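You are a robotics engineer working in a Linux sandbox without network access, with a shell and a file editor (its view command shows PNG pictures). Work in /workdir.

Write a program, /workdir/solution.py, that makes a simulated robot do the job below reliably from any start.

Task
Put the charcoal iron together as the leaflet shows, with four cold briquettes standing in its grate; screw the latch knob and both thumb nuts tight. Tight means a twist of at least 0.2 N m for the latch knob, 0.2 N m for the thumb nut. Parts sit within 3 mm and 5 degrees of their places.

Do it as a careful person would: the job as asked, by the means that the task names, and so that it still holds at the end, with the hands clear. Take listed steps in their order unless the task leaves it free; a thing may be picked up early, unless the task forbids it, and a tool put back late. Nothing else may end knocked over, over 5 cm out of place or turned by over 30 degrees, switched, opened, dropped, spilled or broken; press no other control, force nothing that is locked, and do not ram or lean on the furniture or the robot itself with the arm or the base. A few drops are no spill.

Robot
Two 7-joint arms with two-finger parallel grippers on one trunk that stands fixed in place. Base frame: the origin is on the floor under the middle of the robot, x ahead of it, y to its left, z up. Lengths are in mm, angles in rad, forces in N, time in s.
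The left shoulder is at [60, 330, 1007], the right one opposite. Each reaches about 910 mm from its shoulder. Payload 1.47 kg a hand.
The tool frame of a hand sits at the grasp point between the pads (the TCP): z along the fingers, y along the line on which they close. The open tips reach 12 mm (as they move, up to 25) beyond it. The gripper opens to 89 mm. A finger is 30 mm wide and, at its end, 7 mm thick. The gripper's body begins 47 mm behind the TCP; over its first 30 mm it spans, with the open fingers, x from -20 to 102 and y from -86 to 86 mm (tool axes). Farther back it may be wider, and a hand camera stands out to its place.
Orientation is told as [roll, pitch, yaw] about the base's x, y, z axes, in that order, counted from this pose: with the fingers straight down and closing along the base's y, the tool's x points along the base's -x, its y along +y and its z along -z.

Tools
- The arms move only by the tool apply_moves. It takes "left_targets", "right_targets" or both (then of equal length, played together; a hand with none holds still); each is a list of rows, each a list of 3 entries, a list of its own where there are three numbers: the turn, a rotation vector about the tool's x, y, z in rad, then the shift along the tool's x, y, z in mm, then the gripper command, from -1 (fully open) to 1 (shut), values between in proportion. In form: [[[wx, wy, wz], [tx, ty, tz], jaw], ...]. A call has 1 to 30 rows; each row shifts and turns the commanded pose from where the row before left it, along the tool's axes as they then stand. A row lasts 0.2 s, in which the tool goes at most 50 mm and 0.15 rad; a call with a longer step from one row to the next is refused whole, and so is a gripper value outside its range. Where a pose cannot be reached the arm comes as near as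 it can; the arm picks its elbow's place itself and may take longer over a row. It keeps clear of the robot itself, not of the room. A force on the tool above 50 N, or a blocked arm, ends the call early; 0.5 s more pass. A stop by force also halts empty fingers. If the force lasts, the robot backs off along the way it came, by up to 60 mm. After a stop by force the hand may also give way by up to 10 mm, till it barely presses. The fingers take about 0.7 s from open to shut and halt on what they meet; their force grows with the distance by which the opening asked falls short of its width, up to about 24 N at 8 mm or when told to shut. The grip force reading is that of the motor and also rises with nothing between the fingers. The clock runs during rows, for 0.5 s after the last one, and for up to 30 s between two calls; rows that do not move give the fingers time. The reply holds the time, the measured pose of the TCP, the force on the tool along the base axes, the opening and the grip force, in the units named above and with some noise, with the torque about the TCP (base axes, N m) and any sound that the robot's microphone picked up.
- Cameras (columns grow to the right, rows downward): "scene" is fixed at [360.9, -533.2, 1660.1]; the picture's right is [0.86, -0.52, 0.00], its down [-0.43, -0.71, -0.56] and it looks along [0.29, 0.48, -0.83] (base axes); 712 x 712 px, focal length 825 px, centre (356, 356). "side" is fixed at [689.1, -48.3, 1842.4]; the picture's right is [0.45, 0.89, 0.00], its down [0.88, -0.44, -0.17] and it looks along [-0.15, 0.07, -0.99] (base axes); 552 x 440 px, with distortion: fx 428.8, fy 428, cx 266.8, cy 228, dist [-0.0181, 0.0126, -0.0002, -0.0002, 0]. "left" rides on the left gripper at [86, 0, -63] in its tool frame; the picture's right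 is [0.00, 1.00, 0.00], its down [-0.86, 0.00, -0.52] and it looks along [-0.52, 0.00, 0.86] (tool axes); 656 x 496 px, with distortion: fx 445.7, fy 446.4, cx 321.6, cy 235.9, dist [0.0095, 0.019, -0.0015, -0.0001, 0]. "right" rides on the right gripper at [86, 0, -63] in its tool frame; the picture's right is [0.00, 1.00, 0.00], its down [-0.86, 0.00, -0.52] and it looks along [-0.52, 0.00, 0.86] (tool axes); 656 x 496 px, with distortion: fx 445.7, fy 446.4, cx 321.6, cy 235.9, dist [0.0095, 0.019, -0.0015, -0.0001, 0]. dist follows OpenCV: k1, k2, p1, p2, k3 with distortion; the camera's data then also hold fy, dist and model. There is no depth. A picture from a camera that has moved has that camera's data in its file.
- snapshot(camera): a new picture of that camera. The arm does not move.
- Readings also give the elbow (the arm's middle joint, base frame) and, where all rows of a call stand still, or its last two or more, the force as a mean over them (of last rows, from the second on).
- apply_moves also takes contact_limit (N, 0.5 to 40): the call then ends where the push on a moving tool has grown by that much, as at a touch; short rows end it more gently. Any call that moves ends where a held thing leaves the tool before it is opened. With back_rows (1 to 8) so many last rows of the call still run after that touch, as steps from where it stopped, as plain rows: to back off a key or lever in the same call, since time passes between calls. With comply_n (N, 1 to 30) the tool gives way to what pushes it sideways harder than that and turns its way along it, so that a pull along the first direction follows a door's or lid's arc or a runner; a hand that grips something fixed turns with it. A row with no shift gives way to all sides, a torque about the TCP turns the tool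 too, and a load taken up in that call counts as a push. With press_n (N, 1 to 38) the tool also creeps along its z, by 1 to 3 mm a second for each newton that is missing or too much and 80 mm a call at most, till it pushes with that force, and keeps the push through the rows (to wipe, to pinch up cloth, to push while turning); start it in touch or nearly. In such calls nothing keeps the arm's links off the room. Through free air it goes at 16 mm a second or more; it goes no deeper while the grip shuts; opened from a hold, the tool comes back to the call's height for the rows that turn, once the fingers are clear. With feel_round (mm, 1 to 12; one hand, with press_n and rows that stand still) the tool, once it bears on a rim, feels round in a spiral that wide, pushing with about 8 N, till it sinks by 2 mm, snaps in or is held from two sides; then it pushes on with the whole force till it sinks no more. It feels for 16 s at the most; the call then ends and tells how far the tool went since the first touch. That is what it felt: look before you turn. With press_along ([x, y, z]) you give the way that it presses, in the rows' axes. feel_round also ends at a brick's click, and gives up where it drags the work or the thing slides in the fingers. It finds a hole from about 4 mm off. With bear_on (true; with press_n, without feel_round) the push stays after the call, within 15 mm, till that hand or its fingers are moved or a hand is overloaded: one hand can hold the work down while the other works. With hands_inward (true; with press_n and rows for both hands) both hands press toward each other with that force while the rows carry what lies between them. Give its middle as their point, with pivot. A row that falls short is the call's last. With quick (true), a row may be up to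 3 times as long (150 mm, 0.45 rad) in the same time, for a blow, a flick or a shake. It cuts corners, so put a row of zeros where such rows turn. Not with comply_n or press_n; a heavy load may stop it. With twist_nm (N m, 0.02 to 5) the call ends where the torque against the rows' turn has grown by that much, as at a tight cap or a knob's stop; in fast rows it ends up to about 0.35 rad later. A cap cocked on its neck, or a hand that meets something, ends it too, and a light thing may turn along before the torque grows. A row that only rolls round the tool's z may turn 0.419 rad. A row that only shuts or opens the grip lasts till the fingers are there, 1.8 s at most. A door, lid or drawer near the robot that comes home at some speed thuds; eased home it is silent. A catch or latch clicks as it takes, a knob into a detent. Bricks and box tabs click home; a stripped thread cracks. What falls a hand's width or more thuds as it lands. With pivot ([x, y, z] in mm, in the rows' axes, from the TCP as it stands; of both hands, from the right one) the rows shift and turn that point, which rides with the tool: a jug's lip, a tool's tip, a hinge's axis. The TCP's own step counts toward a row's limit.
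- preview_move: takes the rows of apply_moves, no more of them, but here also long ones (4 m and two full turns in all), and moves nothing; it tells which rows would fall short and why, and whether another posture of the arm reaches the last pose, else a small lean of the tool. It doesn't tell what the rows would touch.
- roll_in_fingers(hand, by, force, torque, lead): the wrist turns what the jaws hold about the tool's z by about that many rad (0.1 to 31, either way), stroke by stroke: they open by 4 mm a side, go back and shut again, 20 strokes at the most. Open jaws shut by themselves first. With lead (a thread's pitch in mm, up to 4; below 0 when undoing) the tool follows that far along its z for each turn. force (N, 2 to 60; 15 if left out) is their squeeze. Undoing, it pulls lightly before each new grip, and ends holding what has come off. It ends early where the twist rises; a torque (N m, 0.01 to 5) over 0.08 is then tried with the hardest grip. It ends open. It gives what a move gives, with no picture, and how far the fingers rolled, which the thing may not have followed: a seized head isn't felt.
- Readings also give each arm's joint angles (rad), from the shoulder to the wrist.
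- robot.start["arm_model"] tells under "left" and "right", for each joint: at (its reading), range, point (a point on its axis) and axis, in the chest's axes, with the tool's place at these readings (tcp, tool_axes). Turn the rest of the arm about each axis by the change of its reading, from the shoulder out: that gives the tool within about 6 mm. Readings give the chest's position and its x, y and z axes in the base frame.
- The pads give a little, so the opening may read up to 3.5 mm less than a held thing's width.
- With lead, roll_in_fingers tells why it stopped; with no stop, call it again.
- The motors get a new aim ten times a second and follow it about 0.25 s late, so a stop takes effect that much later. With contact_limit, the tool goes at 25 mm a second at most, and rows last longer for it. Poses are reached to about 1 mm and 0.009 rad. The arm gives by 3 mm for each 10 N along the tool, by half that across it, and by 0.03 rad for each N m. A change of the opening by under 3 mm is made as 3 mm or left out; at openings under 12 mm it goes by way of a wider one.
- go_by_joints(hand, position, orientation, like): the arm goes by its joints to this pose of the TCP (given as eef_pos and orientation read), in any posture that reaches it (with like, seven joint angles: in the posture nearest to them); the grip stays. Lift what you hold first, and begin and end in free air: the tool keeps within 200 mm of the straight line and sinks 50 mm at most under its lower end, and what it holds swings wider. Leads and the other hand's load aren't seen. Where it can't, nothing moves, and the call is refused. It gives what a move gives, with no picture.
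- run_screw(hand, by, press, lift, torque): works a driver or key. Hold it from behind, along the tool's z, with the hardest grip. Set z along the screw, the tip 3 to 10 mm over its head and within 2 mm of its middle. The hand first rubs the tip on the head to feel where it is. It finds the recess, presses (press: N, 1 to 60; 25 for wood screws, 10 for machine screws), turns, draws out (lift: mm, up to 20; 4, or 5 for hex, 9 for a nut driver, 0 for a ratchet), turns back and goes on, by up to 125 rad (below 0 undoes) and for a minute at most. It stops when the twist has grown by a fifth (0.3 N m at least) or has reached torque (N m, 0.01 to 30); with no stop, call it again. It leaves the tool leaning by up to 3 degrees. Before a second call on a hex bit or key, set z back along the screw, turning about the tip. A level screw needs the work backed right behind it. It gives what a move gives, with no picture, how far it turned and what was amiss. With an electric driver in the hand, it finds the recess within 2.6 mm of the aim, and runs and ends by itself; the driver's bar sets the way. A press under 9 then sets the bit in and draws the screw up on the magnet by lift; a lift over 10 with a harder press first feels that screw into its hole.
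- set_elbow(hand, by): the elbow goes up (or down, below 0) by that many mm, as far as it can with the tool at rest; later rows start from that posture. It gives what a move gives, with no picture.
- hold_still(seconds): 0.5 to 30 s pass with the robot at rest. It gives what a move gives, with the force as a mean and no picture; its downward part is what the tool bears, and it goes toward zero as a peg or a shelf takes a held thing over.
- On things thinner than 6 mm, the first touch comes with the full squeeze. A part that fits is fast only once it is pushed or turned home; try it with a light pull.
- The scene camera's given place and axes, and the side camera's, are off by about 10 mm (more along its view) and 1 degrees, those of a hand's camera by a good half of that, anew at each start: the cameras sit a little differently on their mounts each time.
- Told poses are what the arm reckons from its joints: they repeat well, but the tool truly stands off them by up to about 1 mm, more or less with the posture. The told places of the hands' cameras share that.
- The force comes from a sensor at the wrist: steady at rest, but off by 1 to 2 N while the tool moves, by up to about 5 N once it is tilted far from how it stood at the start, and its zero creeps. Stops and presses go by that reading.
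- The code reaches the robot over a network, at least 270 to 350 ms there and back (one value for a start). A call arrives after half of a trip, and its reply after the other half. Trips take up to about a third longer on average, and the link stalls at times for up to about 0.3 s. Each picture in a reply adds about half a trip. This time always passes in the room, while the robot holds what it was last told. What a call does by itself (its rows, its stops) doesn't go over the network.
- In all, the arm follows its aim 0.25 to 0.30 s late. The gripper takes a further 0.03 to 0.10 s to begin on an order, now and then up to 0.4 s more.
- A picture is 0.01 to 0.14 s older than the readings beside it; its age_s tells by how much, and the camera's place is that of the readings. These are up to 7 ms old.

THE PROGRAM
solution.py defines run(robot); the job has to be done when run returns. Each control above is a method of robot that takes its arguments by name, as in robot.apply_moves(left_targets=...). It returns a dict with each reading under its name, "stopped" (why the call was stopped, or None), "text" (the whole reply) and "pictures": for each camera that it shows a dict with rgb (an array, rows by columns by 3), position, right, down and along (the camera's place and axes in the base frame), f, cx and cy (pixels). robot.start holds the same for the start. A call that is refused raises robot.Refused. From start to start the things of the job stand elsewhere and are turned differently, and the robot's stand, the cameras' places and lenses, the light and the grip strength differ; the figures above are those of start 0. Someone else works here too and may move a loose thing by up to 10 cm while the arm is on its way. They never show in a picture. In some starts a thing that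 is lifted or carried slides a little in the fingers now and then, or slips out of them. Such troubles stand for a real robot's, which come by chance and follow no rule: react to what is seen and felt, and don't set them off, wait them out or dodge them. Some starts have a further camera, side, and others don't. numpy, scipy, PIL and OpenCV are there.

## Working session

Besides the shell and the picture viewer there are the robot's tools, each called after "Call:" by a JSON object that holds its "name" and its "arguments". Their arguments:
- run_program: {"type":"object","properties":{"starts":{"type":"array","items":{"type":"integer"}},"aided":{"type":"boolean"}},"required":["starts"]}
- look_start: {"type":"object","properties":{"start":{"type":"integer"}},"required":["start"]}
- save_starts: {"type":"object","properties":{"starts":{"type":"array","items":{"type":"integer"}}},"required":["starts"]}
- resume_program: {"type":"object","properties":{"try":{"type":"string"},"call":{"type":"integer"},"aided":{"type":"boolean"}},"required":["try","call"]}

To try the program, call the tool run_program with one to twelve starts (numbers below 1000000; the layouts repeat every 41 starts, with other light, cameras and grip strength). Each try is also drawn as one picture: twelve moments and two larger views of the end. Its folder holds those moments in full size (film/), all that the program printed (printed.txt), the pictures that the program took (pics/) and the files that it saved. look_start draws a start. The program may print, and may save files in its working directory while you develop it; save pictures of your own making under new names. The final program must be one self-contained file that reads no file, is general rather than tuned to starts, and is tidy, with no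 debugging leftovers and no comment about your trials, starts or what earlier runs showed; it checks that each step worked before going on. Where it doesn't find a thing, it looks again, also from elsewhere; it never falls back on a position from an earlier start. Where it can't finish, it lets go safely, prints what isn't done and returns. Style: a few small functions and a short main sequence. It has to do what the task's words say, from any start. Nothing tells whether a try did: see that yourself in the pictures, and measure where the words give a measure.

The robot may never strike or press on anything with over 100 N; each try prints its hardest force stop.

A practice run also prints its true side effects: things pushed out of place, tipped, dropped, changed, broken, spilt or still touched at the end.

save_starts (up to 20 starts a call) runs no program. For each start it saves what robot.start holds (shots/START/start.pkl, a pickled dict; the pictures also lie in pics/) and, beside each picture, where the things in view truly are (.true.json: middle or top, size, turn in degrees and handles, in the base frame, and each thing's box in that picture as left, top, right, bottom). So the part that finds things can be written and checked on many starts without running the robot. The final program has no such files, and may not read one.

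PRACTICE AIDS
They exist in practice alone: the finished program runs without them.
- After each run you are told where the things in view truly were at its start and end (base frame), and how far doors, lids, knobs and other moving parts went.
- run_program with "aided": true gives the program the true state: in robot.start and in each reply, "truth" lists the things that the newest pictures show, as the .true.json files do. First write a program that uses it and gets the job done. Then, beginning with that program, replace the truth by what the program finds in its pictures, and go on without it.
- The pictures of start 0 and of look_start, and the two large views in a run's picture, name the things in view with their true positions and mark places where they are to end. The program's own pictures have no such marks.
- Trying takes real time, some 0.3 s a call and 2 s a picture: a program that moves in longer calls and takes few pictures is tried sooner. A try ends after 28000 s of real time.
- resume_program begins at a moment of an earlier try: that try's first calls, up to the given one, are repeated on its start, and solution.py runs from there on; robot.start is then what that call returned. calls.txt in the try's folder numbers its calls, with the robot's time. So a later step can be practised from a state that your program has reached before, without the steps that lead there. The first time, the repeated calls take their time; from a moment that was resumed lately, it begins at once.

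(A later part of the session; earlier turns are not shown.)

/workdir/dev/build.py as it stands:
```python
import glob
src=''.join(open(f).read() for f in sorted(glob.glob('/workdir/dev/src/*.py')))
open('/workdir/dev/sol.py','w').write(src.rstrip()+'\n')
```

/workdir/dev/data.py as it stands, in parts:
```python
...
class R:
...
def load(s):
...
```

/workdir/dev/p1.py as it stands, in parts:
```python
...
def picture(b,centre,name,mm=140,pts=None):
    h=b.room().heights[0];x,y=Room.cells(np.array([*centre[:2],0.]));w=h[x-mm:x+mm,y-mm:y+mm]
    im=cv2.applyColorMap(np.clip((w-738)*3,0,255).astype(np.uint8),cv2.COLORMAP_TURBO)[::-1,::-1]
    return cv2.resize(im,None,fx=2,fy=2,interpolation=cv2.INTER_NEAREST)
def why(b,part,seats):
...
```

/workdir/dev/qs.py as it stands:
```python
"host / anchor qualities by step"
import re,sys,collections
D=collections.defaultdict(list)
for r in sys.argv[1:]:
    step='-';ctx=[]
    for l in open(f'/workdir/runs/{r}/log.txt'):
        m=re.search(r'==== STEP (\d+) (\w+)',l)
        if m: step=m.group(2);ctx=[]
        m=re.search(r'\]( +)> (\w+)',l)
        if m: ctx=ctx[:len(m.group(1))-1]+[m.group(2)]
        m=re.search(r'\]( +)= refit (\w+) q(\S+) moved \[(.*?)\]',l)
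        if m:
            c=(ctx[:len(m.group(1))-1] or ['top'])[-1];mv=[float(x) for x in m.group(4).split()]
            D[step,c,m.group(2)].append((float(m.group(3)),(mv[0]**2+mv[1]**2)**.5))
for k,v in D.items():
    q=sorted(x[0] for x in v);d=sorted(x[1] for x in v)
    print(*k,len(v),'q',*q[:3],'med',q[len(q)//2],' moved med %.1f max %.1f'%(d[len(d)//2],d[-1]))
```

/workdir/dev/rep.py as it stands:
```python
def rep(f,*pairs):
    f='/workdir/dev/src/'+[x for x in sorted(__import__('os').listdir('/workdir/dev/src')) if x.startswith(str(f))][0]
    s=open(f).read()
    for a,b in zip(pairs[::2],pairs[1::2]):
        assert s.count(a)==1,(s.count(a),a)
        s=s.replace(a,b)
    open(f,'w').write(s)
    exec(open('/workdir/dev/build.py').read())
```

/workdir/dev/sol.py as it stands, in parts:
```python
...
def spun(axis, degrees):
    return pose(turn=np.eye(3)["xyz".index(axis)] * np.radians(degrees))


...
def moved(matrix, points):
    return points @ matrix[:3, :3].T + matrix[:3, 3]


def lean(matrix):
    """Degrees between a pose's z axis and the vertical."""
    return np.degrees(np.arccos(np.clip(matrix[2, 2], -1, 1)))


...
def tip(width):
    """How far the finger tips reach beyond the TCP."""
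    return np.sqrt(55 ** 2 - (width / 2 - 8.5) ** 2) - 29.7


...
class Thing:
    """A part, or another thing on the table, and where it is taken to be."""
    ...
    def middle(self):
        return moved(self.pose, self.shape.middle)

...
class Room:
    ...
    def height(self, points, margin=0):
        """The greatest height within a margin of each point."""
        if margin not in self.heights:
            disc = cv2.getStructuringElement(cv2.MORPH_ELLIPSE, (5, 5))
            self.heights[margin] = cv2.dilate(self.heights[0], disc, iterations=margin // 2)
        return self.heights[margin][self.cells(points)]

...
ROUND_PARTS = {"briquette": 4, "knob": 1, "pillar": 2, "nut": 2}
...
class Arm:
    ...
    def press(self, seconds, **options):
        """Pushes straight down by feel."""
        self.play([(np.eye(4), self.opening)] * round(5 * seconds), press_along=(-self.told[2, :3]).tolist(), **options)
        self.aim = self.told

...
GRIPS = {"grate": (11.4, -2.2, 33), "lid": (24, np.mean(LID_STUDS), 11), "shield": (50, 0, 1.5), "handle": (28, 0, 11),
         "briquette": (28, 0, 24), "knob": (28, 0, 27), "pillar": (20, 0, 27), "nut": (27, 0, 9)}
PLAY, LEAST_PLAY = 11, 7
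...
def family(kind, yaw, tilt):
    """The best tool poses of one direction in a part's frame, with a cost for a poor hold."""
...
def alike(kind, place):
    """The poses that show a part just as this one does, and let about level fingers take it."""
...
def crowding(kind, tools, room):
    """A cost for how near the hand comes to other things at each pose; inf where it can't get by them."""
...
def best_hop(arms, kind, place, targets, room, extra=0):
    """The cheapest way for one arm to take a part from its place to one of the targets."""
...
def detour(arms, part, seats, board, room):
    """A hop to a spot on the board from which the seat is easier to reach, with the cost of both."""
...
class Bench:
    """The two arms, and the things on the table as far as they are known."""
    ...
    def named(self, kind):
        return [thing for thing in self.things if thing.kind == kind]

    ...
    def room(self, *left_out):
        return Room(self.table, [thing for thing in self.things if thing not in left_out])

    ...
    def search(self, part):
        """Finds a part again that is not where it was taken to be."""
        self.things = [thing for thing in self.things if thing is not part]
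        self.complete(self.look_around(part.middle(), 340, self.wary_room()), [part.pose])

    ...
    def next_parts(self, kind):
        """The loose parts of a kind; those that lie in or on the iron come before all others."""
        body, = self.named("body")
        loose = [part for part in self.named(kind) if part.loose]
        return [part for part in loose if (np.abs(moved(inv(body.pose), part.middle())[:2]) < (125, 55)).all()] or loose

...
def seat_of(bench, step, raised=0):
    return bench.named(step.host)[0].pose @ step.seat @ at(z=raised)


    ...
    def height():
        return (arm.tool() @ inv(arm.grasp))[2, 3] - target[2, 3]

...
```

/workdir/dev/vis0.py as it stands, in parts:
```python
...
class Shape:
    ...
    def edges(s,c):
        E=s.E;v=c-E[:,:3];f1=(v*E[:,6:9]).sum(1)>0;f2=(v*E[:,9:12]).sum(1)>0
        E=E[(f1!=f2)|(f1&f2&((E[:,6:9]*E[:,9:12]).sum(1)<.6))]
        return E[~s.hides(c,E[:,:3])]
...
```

```bash
cd /workdir; dev/lg 026_start4 246 300 165 | grep -v "snap\|go_by"; echo; dev/lg 026_start2 216 223 175| grep -v "snap\|go_by"
```

```text
[246 450s] . r 1 p [ 534.8 -215.9 879.5] w 34.7 F [ 0.2 -0.3 -0.1] Tz 0.02 G 0.1 
[247 455s] . r 20 cl6 p [ 534.2 -215.3 783.1] w 34.7 F [ 0.1 -0.1 0.3] Tz 0.02 G 0.1 
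[248 458s] . r 6 cl3 p [ 534.5 -215.2 779.3] w 35.2 F [-0.3 0. 2.3] Tz 0.01 G 0.1 
[249 460s] . r 2 p [ 534.5 -215.1 779.8] w 23.7 F [-1.1 0.6 3.9] Tz 0.07 G 19.6 
[250 462s] . r 5 p [ 534.8 -214.2 827.6] w 23.7 F [-0.2 -0.4 -5.8] Tz 0.01 G 20.4 
[250 462s] > check_load 
[252 464s] < check_load slid[ 0.3 0.1 -0.4 0.2 0.3 0.8] q0.34 est[ 535.8 -244.8 848.1] lean0.1 err[ 0.8 0.2 -0.9] tilt0 dyaw0.6
[252 464s] > insert 
[252 464s] > carry 
[255 471s] > check_load 
[257 472s] < check_load slid[-0.5 -0.1 0.9 -0.5 -0.7 -0.1] q0.41 est[616.5 49.7 921.2] lean0.8 err[0.5 0.7 0.2] tilt1 dyaw-0.1
[257 472s] = refit body q0.00 moved [0. 0. 0.] est[615.2 52.3 794.1] lean0.1 err[0.2 0.3 0.1] tilt0 dyaw-0.0
[257 472s] > lower 
[258 475s] . r 6 cl8 p [614.6 80.6 870.6] w 23.7 F [ 0.2 -0.3 -5.8] Tz 0.02 G 19.8 
[259 477s] . r 6 cl4 p [614.5 81.5 862.2] w 23.7 F [-0.1 1.2 -5.8] Tz 0.02 G 19.5 STOP row 6 the force on the tool changed
[260 492s] . r 4 {'press_n': 6, 'feel_round': 4} p [612.3 83.3 851.3] w 23.7 F [ 1.8 0.2 -2.1] Tz -0.1 G 19.7 STOP row 4 it sank and bears again, or is held from two
[261 495s] . r 8 {'press_n': 6, 'comply_n': 2} p [612.3 83.3 851.3] w 23.7 F [0.4 0. 0.5] Tz -0.01 G 20.0 
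[262 497s] . r 8 {'press_n': 6, 'comply_n': 2} p [612.3 83.3 851.3] w 23.7 F [ 0.3 -0.1 0.2] Tz 0.03 G 19.7 
[263 500s] . r 8 {'press_n': 6, 'comply_n': 2} p [612.3 83.2 851.3] w 23.7 F [ 0.2 -0.7 0.4] Tz -0.02 G 19.3 
[263 500s] < lower False off[-2.5 1.5 2.6]
[264 502s] . r 5 p [611.9 83.6 899.5] w 23.2 F [ 0.1 -0.2 -6. ] Tz 0.02 G 20.0 
[264 502s] > check_load 
[266 503s] < check_load slid[-1.5 -0.2 -0.5 -0.6 -1.4 1.4] q0.45 est[614.6 53.2 920.2] lean1.2 err[0.6 0.2 1.2] tilt1 dyaw0.2
[266 503s] = refit body q0.00 moved [0. 0. 0.] est[615.2 52.3 794.1] lean0.1 err[0.2 0.3 0.1] tilt0 dyaw-0.0
[266 503s] > lower 
[267 507s] . r 7 cl8 p [612.2 81.8 867.6] w 23.2 F [-0.1 -0.1 -5.6] Tz 0.02 G 19.4 
[268 509s] . r 5 cl4 p [613.1 81.5 855.6] w 23.2 F [ 0.7 2.7 -5.1] Tz -0.07 G 19.9 
[269 512s] . r 10 {'press_n': 6, 'comply_n': 2} p [613.4 81.4 852.1] w 23.2 F [-1.1 0. 0.4] Tz 0.05 G 19.3 
[270 515s] . r 8 {'press_n': 6, 'comply_n': 2} p [613.4 81.5 852.1] w 23.2 F [-0.2 -0.1 0.2] Tz -0.11 G 20.1 
[271 517s] . r 8 {'press_n': 6, 'comply_n': 2} p [613.4 81.5 852.1] w 23.2 F [-0.1 -0.5 0.3] Tz 0.03 G 19.7 
[271 517s] < lower False off[0.7 0.7 2.5]
[272 520s] . r 5 p [612.9 81.8 899.8] w 23.2 F [ 0. 0. -5.6] Tz 0.01 G 20.3 
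[272 520s] > check_load 
[274 521s] < check_load slid[-0.1 -0.5 -0.6 0.4 1.6 -1.2] q0.29 est[616. 51.8 920.9] lean1.8 err[-3. -3.2 -0.1] tilt7 dyaw-1.1
[274 521s] = refit body q0.00 moved [0. 0. 0.] est[615.2 52.3 794.1] lean0.1 err[0.2 0.3 0.1] tilt0 dyaw-0.0
[274 521s] > lower 
[275 524s] . r 7 cl8 p [613.3 81. 869.3] w 23.2 F [ 0.2 -0.1 -5.6] Tz 0.01 G 19.5 
[276 526s] . r 6 cl4 p [613. 81.2 854.1] w 23.2 F [-0.2 -0.1 -2.9] Tz -0.07 G 20.0 
[277 529s] . r 9 {'press_n': 6, 'comply_n': 2} p [612.6 80.9 853.3] w 23.2 F [ 0.2 -0.4 0.3] Tz -0.06 G 19.9 
[278 532s] . r 9 {'press_n': 6, 'comply_n': 2} p [612.6 80.9 853.3] w 23.2 F [ 0. -0.2 0.2] Tz -0.08 G 20.1 
[279 534s] . r 9 {'press_n': 6, 'comply_n': 2} p [612.6 80.9 853.3] w 23.2 F [ 0.1 -0.2 0.1] Tz -0.03 G 19.9 
[279 534s] < lower False off[-0. -0.1 2.9]
[280 536s] . r 5 p [612.4 80.7 900.9] w 23.2 F [ 0.3 0.1 -5.9] Tz 0.01 G 19.9 
[280 536s] ! SETBACK insert the lid does not go into its seat
[280 536s] > recover 
[281 538s] . r 5 p [612.6 80.5 950.9] w 23.2 F [ 0.2 -0.1 -5.7] Tz 0.0 G 19.6 
[281 538s] > unload 
[285 549s] . r 18 cl3 p [ 534.4 -215.1 784.3] w 23.2 F [ 0.2 -0.4 -5.4] Tz 0.03 G 19.7 STOP row 18 the force on the tool changed
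[285 549s] > release 
[286 550s] . r 2 p [ 534.7 -215.2 784.3] w 32.0 F [ 0.3 0. -0.1] Tz 0.02 G 0.0 
[287 553s] . r 6 p [ 534.7 -214.8 846. ] w 32.0 F [ 0. -0.2 -0.1] Tz 0.02 G 0.1 
[287 553s] > search 
[288 554s] . r 2 p [ 534.5 -214.9 845.2] w 88.8 F [ 0.3 -0.1 0.1] Tz 0.02 G 0.0 

[217 387s] = refit briquette q0.43 moved [-0.3 0.1 -0. ] est[700. 207.5 754.2] lean90.0 err[ 0. -0.5 0.2] tilt90
[218 388s] . r 1 p [682.4 208.7 810.9] w 39.0 F [1.4 0.7 0.8] Tz -0.1 G 0.0 
[219 391s] . r 8 cl6 p [682.3 209.2 769.9] w 39.0 F [1.6 0.9 0.6] Tz -0.13 G 0.0 
[220 393s] . r 2 p [682.5 209.4 770.5] w 27.2 F [1.5 1. 1.2] Tz -0.09 G 27.8 
[221 395s] . r 5 p [682.1 208.4 820.1] w 26.9 F [1.5 0.5 0.1] Tz -0.08 G 27.7 
[221 395s] > check_load 
[223 396s] < check_load slid[ 7.9 0.1 -4.5 0. -5.5 -0. ] q0.59 est[702.2 207.1 796.9] lean95.4 err[ 1.2 -0.9 -3.1] tilt92
[223 396s] > insert 
[223 396s] > carry 
[223 396s] ! SETBACK carry the briquette cannot be set down as it is held
[223 396s] ! SETBACK insert the briquette cannot be set down as it is held
[223 396s] > recover 
```

```bash
cd /workdir; cat > dev/lo.py <<'E'
"lower results by step"
import re,sys,collections
D=collections.defaultdict(list)
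for r in sys.argv[1:]:
    step='-';felt=''
    for l in open(f'/workdir/runs/{r}/log.txt'):
        m=re.search(r'==== STEP (\d+) (\w+)',l)
        if m: step=m.group(2)
        if '> lower' in l: felt=''
        if 'feel_round' in l: felt='f'
        m=re.search(r'< lower (\w+) off\[(.*?)\]',l)
        if m:
            o=[float(x) for x in m.group(2).split()];D[step].append(f"{o[2]:.1f}{felt}{'!' if m.group(1)=='False' else ''}"+(f"({r.split('t')[-1]})" if m.group(1)=='False' else ''))
for k,v in D.items(): print(k,*v)
E
python3 dev/lo.py 026_start{2,4,11,17,19,21,26,27}; for s in 2 11 17 19 21 26 27; do grep -A22 "> pick lid" runs/026_start$s/log.txt | grep "contact_limit': 3\|check_load slid" | sed 's/.*p \[/p [/; s/.*slid/slid/' | cut -c1-130 | head -3; done; dev/lg 026_start4 300 335 165 | grep "lower\|press\|check_load slid\|cl[34]"
```

```text
grate 0.6 0.0 0.1 -0.1 0.1 0.1 0.4 0.3
briquette 0.0 0.5 0.8 -0.0 -0.2 -0.1 -0.1 0.2 0.1 0.1 -0.1 -0.3 -0.1 -0.3 -0.4 -0.2 -0.1 -0.3 0.2 1.0 -0.1 0.2 -0.1 0.6 -0.0 0.4 0.0 0.2 -0.2 -0.3 0.0 0.4
lid 0.8 2.6f!(4) 2.5!(4) 2.9!(4) 0.7 1.4 7.6!(17) 0.8f 0.3 0.6 -0.0 2.9!(27) 0.6
knob 0.5f 0.4f 1.1 1.5f -0.7f -0.8 -0.6
shield 0.2 0.1 0.4 -0.0 -0.0 0.0 0.1
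pillar 0.3 0.5f -0.5 0.3 -0.2 -0.4 0.0 -0.0 -0.1 0.6 -0.2 0.5 0.1f 0.3
handle 0.0 -0.6 -0.6 -3.6 -0.5 -0.1 0.1
nut 0.9 0.7f 0.2 0.2f 0.5 0.0f -0.2f 0.2 0.8 -0.3 0.7 -0.5f -0.3f
p [ 435.5 -365.5  779.6] w 34.9 F [-0.2 -0.2  0.8] Tz 0.02 G 0.4   
p [ 435.6 -366.   779.5] w 35.2 F [-0.4 -0.5  1.5] Tz 0.02 G 0.1   
slid[-0.4 -0.2 -0.6 -0.2  0.3  0.2] q0.53 est[ 436.6 -397.1  849.9] lean0.4 err[ 0.6 -0.1 -0.1] tilt0 dyaw0.2
p [ 434.7 -315.7  779.4] w 34.8 F [-1.  -0.3  0.2] Tz 0.0 G 0.1   
slid[-0.2 -0.2 -0.2 -0.   0.1  0.6] q0.50 est[ 435.1 -346.4  849.6] lean0.3 err[ 1.1 -0.4 -0.4] tilt0 dyaw0.4
slid[-0.4 -0.3  0.7 -0.4 -0.7  0.3] q0.54 est[515.4 -49.9 921.6] lean0.6 err[1.4 0.1 0.6] tilt1 dyaw-0.6
p [ 295.7 -313.8  785.2] w 35.6 F [-0.2 -0.8  0.5] Tz -0.04 G 0.1   
slid[-0.3  0.1 -0.8 -0.   0.3 -0.2] q0.40 est[ 298.9 -344.2  850.4] lean0.3 err[ 0.9 -0.2 -0.6] tilt0 dyaw-0.6
slid[-0.6 -0.2  0.3 -0.6 -0.1 -0.2] q0.39 est[415.6   0.5 920.7] lean0.5 err[ 0.6 -0.5 -0.3] tilt0 dyaw-1.3
p [ 485.6 -265.   780.1] w 34.8 F [-0.3  0.1  0. ] Tz -0.02 G 0.0 STOP stopped in row 6 (right hand): the force on the tool change
slid[ 0.4  0.4 -0.6  0.   0.2  1. ] q0.42 est[ 485.5 -295.5  849.3] lean0.3 err[ 0.5  0.5 -0.7] tilt0 dyaw1.0
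slid[-0.4 -0.3  0.8 -0.3 -0.3 -0. ] q0.46 est[565.8   1.2 921.7] lean0.6 err[ 0.8  0.2 -0.3] tilt1 dyaw-0.1
p [ 506.  -409.6  779.5] w 34.7 F [0.5 0.2 0.8] Tz 0.0 G 0.1 STOP stopped in row 5 (right hand): the force on the tool changed by 
slid[-2.4  0.1  0.2 -0.3  3.3  0.9] q0.51 est[ 486.4 -386.6  850. ] lean3.3 err[-1.6 -2.6  0. ] tilt0 dyaw1.0
slid[ 1.6 -0.4  0.6 -0.5 -4.  -0.3] q0.54 est[613.  -50.8 919.3] lean4.2 err[-0.   0.2  0.3] tilt4 dyaw-0.5
p [ 486.  -264.6  779.4] w 34.8 F [-0.3  0.2  0.2] Tz 0.0 G 0.1 STOP stopped in row 5 (right hand): the force on the tool changed 
slid[-0.1 -0.1  0.1 -0.2  0.1  0.6] q0.52 est[ 485.6 -296.2  849.4] lean0.3 err[ 1.6 -0.2 -0.6] tilt0 dyaw0.6
slid[-0.3 -0.1  0.3 -0.3 -0.3  0.1] q0.52 est[566.    1.4 920.8] lean0.6 err[ 1.   0.4 -0.2] tilt1 dyaw0.0
p [ 430.4 -271.7  779.6] w 34.7 F [ 0.  -0.2  0.7] Tz 0.02 G 0.0 STOP stopped in row 6 (right hand): the force on the tool changed
slid[-0.2  0.3 -0.1  0.3  0.5 -0.4] q0.40 est[ 425.9 -241.5  850.1] lean0.5 err[ 0.9 -0.5  0.1] tilt0 dyaw0.1
slid[ 0.3  0.3 -0.  -0.8 -0.8 -2.2] q0.44 est[514.2  50.4 921. ] lean1.4 err[-0.8  1.4  4. ] tilt4 dyaw0.6
[316 610s] . r 6 cl3 p [ 537.4 -213.3 779.5] w 35.2 F [-0.2 -0.3 0. ] Tz 0.02 G 0.1 
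[320 615s] < check_load slid[ 0.1 0.1 -0.3 0.1 0.1 0.5] q0.36 est[ 538. -244.1 849.8] lean0.1 err[ 0. -0.1 -1.2] tilt0 dyaw0.0
[325 625s] < check_load slid[-0.5 -0.2 0.8 -0.4 -0.4 -0.2] q0.47 est[616.3 50.1 921.1] lean0.6 err[0.3 0.1 0.1] tilt1 dyaw-0.2
[325 625s] > lower 
[327 630s] . r 5 cl4 p [614.8 82. 854.3] w 23.7 F [-0.3 0.3 -5.7] Tz -0.01 G 20.2 
[328 633s] . r 9 {'press_n': 6, 'comply_n': 2} p [615.1 82.2 850. ] w 23.7 F [1.6 1.2 1.7] Tz -0.07 G 19.7 
[328 633s] < lower True off[0.4 0.6 0.7]
```

```bash
cd /workdir; PYTHONPATH=/workdir/dev:$PYTHONPATH python3 - <<'E'
from rep import rep
rep(8,'''        for _ in range(3):
            if height() > 1.5:
                arm.press(min(1.5 + height() / 14, 6), press_n=6, comply_n=2)
    return -5 < height() < 2.4
''','''        for force in (6, 8, 12):
            if height() > 1.5:
                arm.press(min(1.5 + height() / 14, 6), press_n=force, comply_n=2)
    return -5 < height() < (4.5 if entry > 8 else 2.4)
''')
E
cd dev; cat > mc.py <<'E'
"offline: planner coverage with parts moved at random"
import sys,time
from p1 import *
rng=np.random.default_rng(int(sys.argv[1]));runs=[r.split('/')[-2] for r in glob.glob('/workdir/runs/02[16]_start*/state12.pkl')]
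out=[];T0=time.time();fails=[]
while time.time()-T0<float(sys.argv[2]):
    run=rng.choice(runs);k=rng.choice([0,4,5,6,6,7,9,9,10,12,12]);step=STEPS[k]
    s=pickle.load(open(f'/workdir/runs/{run}/state{k}.pkl','rb'));r=R();r.start=s['start'];b=Bench(r);b.table=s['table']
    b.things=[Thing(x,y) for x,y,_ in s['things']]
    for t,x in zip(b.things,s['things']): t.loose=x[2]
    part=b.next_parts(step.kind)[0];room=b.room(part)
    if 3<lean(part.pose)<86: continue
    for _ in range(60):
        a=rng.uniform(0,7);m=at(*part.middle());P=at(*(rng.uniform(30,100)*np.array([np.cos(a),np.sin(a)])))@m@spun('z',rng.uniform(-180,180) if step.kind in ROUND_PARTS else rng.uniform(-30,30))@inv(m)@part.pose
        pts=moved(P,part.shape.edges['point']);h=room.height(pts,10);h0=room.height(pts)
        if h.max()-h0.min()<2 and h.max()<756 or (h.max()<756 and np.ptp(h0)<2 and h0.max()<745): break
    else: continue
    part.pose=at(z=h0.max()-pts[:,2].min())@P;seats=alike(step.kind,seat_of(b,step,step.thread));t0=time.time()
    hop=best_hop(b.arms,step.kind,part.pose,seats,room);c=hop.cost
    if c>16: c=min(c,detour(b.arms,part,seats,b.named('board')[0].pose,room).cost)
    out.append((step.kind,c,time.time()-t0))
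    if np.isinf(c):
        fails.append((run,k,part.pose));print('FAIL',run,step.kind,part.middle(),round(lean(part.pose)),flush=True)
        cv2.imwrite(f'/tmp/f_{sys.argv[1]}_{len(fails)}.png',picture(b,part.middle(),'',110))
pickle.dump(fails,open(f'/tmp/fails{sys.argv[1]}.pkl','wb'))
for k in GRIPS:
    c=np.array([x[1] for x in out if x[0]==k]);print(k,len(c),'fail',np.isinf(c).sum(),'>20:',(c>20).sum(),end=' | ')
print('tmax',max(x[2] for x in out))
E
rm -f /tmp/f_*.png; python3 mc.py 1 400 & python3 mc.py 2 400; wait
```

```text
FAIL 026_start27 handle [573.53 -49.29 762.92] 0
FAIL 021_start9 handle [ 641.18 -242.48  750.83] 0
FAIL 026_start4 handle [ 812.45 -243.64  750.51] 0
grate 18 fail 0 >20: 0 | lid 18 fail 0 >20: 0 | shield 15 fail 0 >20: 0 | handle 16 fail 0 >20: 0 | briquette 18 fail 0 >20: 0 | knob 35 fail 0 >20: 2 | pillar 33 fail 0 >20: 0 | nut 16 fail 0 >20: 0 | tmax 31.968902587890625
grate 14 fail 0 >20: 0 | lid 20 fail 0 >20: 0 | shield 12 fail 0 >20: 1 | handle 16 fail 3 >20: 3 | briquette 10 fail 0 >20: 0 | knob 33 fail 0 >20: 1 | pillar 30 fail 0 >20: 0 | nut 19 fail 0 >20: 0 | tmax 31.504204511642456
```

```bash
cd /workdir/dev; cat > q.py <<'E'
from p1 import *
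ims=[]
for run,k,P in pickle.load(open('/tmp/fails1.pkl','rb'))+pickle.load(open('/tmp/fails2.pkl','rb')):
    s=pickle.load(open(f'/workdir/runs/{run}/state{k}.pkl','rb'));r=R();r.start=s['start'];b=Bench(r);b.table=s['table']
    b.things=[Thing(x,y) for x,y,_ in s['things']]
    for t,x in zip(b.things,s['things']): t.loose=x[2]
    part=b.next_parts(STEPS[k].kind)[0];part.pose=P;print(run,part.middle());why(b,part,alike(part.kind,seat_of(b,STEPS[k])));ims.append(picture(b,part.middle(),'',110))
cv2.imwrite('/workdir/view/p1.png',np.hstack(ims))
E
python3 q.py | awk '!s[$0]++' | cut -c1-70
```

```text
026_start27 [573.53 -49.29 762.92]
    0 n15 gap2 -49.0 gap0 -48.7 take inf give 0.0
   15 n15 gap2 -49.7 gap0 -49.4 take inf give 0.3
  -15 n15 gap2 -51.5 gap0 -51.0 take inf give 0.3
   30 n15 gap2 -52.9 gap0 -47.9 take inf give 0.5
  -30 n15 gap2 -53.5 gap0 -46.6 take inf give 0.5
021_start9 [ 641.18 -242.48  750.83]
    0 n15 gap2 -0.7 gap0 -0.7 take inf give 0.0
   15 n15 gap2 -2.9 gap0 -2.9 take inf give 0.3
  -15 n15 gap2 -4.7 gap0 -4.7 take inf give 0.2
   30 n15 gap2 -5.0 gap0 -5.0 take inf give 0.6
  -30 n15 gap2 -8.5 gap0 -8.5 take inf give 0.4
026_start4 [ 812.45 -243.64  750.51]
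    0 n15 gap2 11.5 gap0 11.5 take inf give 0.0
   15 n15 gap2 9.3 gap0 9.3 take inf give 0.3
  -15 n15 gap2 7.5 gap0 7.5 take inf give 0.3
   30 n15 gap2 7.2 gap0 7.2 take inf give 0.7
  -30 n15 gap2 3.7 gap0 3.7 take inf give 0.7
```

View /workdir/view/p1.png

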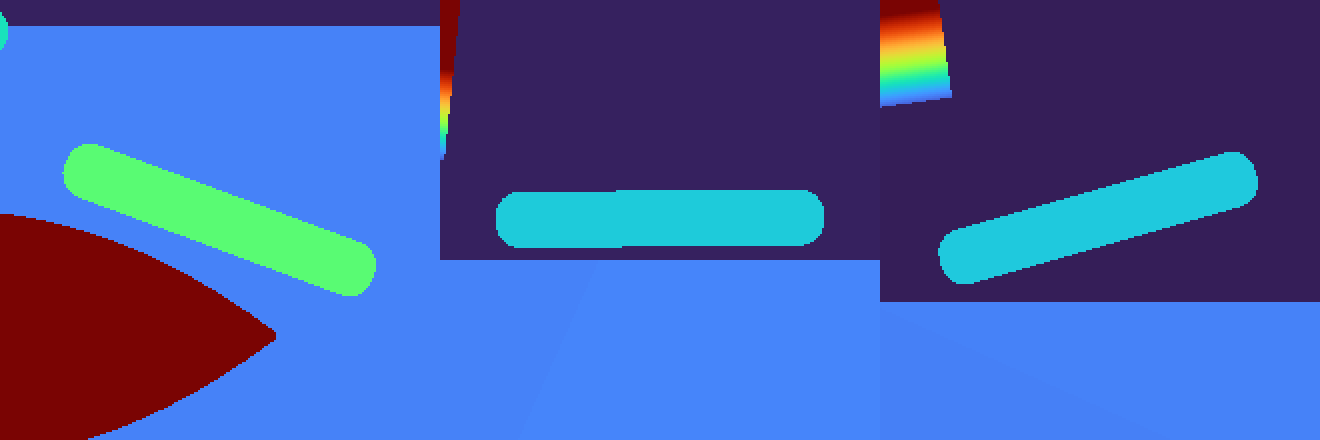

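```bash
cd /workdir; PYTHONPATH=/workdir/dev:$PYTHONPATH python3 - <<'E'
from rep import rep
rep(6,'''itertools.product((0, 7, -7, 14, -14), (10, 7, 4.5, 2, 0.7, -0.5)):''','''itertools.product((0, 7, -7, 14, -14, 30, -30, 45, -45), (10, 7, 4.5, 2, 0.7, -0.5, -4)):''',
'key=lambda pair: pair[0])[:15]','key=lambda pair: pair[0])[:15 if kind in ROUND_PARTS else None]')
E
cd dev; python3 q.py | awk '!s[$0]++' | cut -c1-70 | grep -v "15 n\|30 n"; python3 - <<'E'
from data import *
for k in GRIPS:
    for y,t in ((0,0),(60,0),(0,60)):
        g,h=family(k,y,t)
        if len(g): print(k,y,t,len(g),[f"{moved(x,np.array([0,0,tip(GRIPS[k][0])]))[[0,2]].round(0)}:{c:.1f}" for x,c in list(zip(g,h))[::max(1,len(g)//4)]])
E
```

```text
026_start27 [573.53 -49.29 762.92]
    0 n63 gap2 -22.1 gap0 -21.2 take inf give 0.0
021_start9 [ 641.18 -242.48  750.83]
    0 n63 gap2 2.8 gap0 2.8 take 0.0 give 0.0
026_start4 [ 812.45 -243.64  750.51]
    0 n63 gap2 15.0 gap0 15.0 take inf give 0.0
grate 0 0 35 ['[-2. 23.]:0.0', '[-9. 26.]:0.7', '[ 5. 31.]:0.7', '[-16.  31.]:1.4', '[12. 34.]:2.2']
grate 0 60 26 ['[-11.  28.]:0.0', '[ 1. 35.]:0.0', '[-5. 39.]:0.7', '[-18.  40.]:1.4', '[-9. 45.]:2.2']
lid 0 0 16 ['[-30.   6.]:4.1', '[-30.  10.]:5.3', '[-38.  10.]:6.0', '[-44.   6.]:7.1']
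lid 60 0 6 ['[-30.   6.]:2.6', '[-30.   9.]:3.2', '[-30.  10.]:3.8', '[-30.  11.]:4.1', '[-38.   6.]:5.6', '[-38.   9.]:5.8']
shield 0 0 45 ['[ 0. -8.]:1.5', '[ 7. -3.]:2.9', '[14. -0.]:3.6', '[-30.   1.]:5.9', '[45.  1.]:7.4']
shield 0 60 21 ['[-9. -4.]:1.0', '[-0. -7.]:1.7', '[ 7. -3.]:1.7', '[-10.   4.]:2.9', '[-16.   9.]:4.4']
handle 0 0 63 ['[0. 1.]:0.0', '[7. 4.]:0.7', '[14.  6.]:1.4', '[30.  9.]:3.0', '[45. 10.]:4.5']
handle 0 60 19 ['[-2. 10.]:0.0', '[-12.  12.]:0.7', '[-4. 17.]:0.7', '[-13.  20.]:1.4', '[-8. 23.]:2.2']
briquette 0 0 15 ['[ 0. 14.]:0.0', '[ 0. 22.]:0.0', '[-0. 28.]:0.6', '[-7. 19.]:0.7', '[-7. 24.]:0.7']
briquette 60 0 15 ['[ 0. 14.]:0.0', '[ 0. 22.]:0.0', '[-0. 28.]:0.6', '[-4. 19.]:0.7', '[-4. 24.]:0.7']
briquette 0 60 15 ['[-9. 19.]:0.0', '[-2. 23.]:0.0', '[-12.  25.]:0.7', '[-5. 29.]:0.7', '[-3. 14.]:0.7']
knob 0 0 15 ['[ 0. 17.]:0.0', '[-7. 20.]:0.7', '[ 0. 22.]:0.8', '[ 7. 22.]:1.5', '[ 7. 25.]:2.1']
knob 60 0 15 ['[ 0. 17.]:0.0', '[-4. 20.]:0.7', '[ 0. 22.]:0.8', '[ 4. 22.]:1.5', '[ 4. 25.]:2.1']
knob 0 60 15 ['[-9. 22.]:0.1', '[-12.  28.]:1.0', '[-3. 17.]:1.1', '[-0. 19.]:1.6', '[-5. 32.]:2.4']
pillar 0 0 15 ['[ 0. 17.]:0.0', '[-7. 17.]:0.7', '[ 7. 20.]:0.7', '[ 7. 23.]:1.3', '[-7. 25.]:1.9']
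pillar 60 0 15 ['[ 0. 17.]:0.0', '[-4. 17.]:0.7', '[ 4. 20.]:0.7', '[ 4. 23.]:1.3', '[-4. 25.]:1.9']
pillar 0 60 15 ['[-9. 22.]:0.0', '[-10.  30.]:0.7', '[-7. 31.]:1.0', '[-2. 26.]:1.6', '[-1. 27.]:2.2']
nut 0 0 15 ['[ 0. -1.]:0.8', '[ 7. -1.]:1.4', '[-7.  2.]:1.5', '[0. 7.]:2.0', '[-7.  7.]:2.7']
nut 60 0 15 ['[ 0. -1.]:0.8', '[ 4. -1.]:1.4', '[-4.  2.]:1.5', '[0. 7.]:2.0', '[-4.  7.]:2.7']
nut 0 60 15 ['[-9.  4.]:0.7', '[-12.  10.]:1.4', '[-3. -1.]:1.5', '[-0.  1.]:2.0', '[-5. 14.]:2.7']
```

```bash
cd /workdir; cp dev/sol.py dev/sol_027.py
cat solution.py
```

```text
import sys
sys.path.insert(0, '/workdir/dev')
import wrap
def run(robot):
    wrap.main(robot)
```

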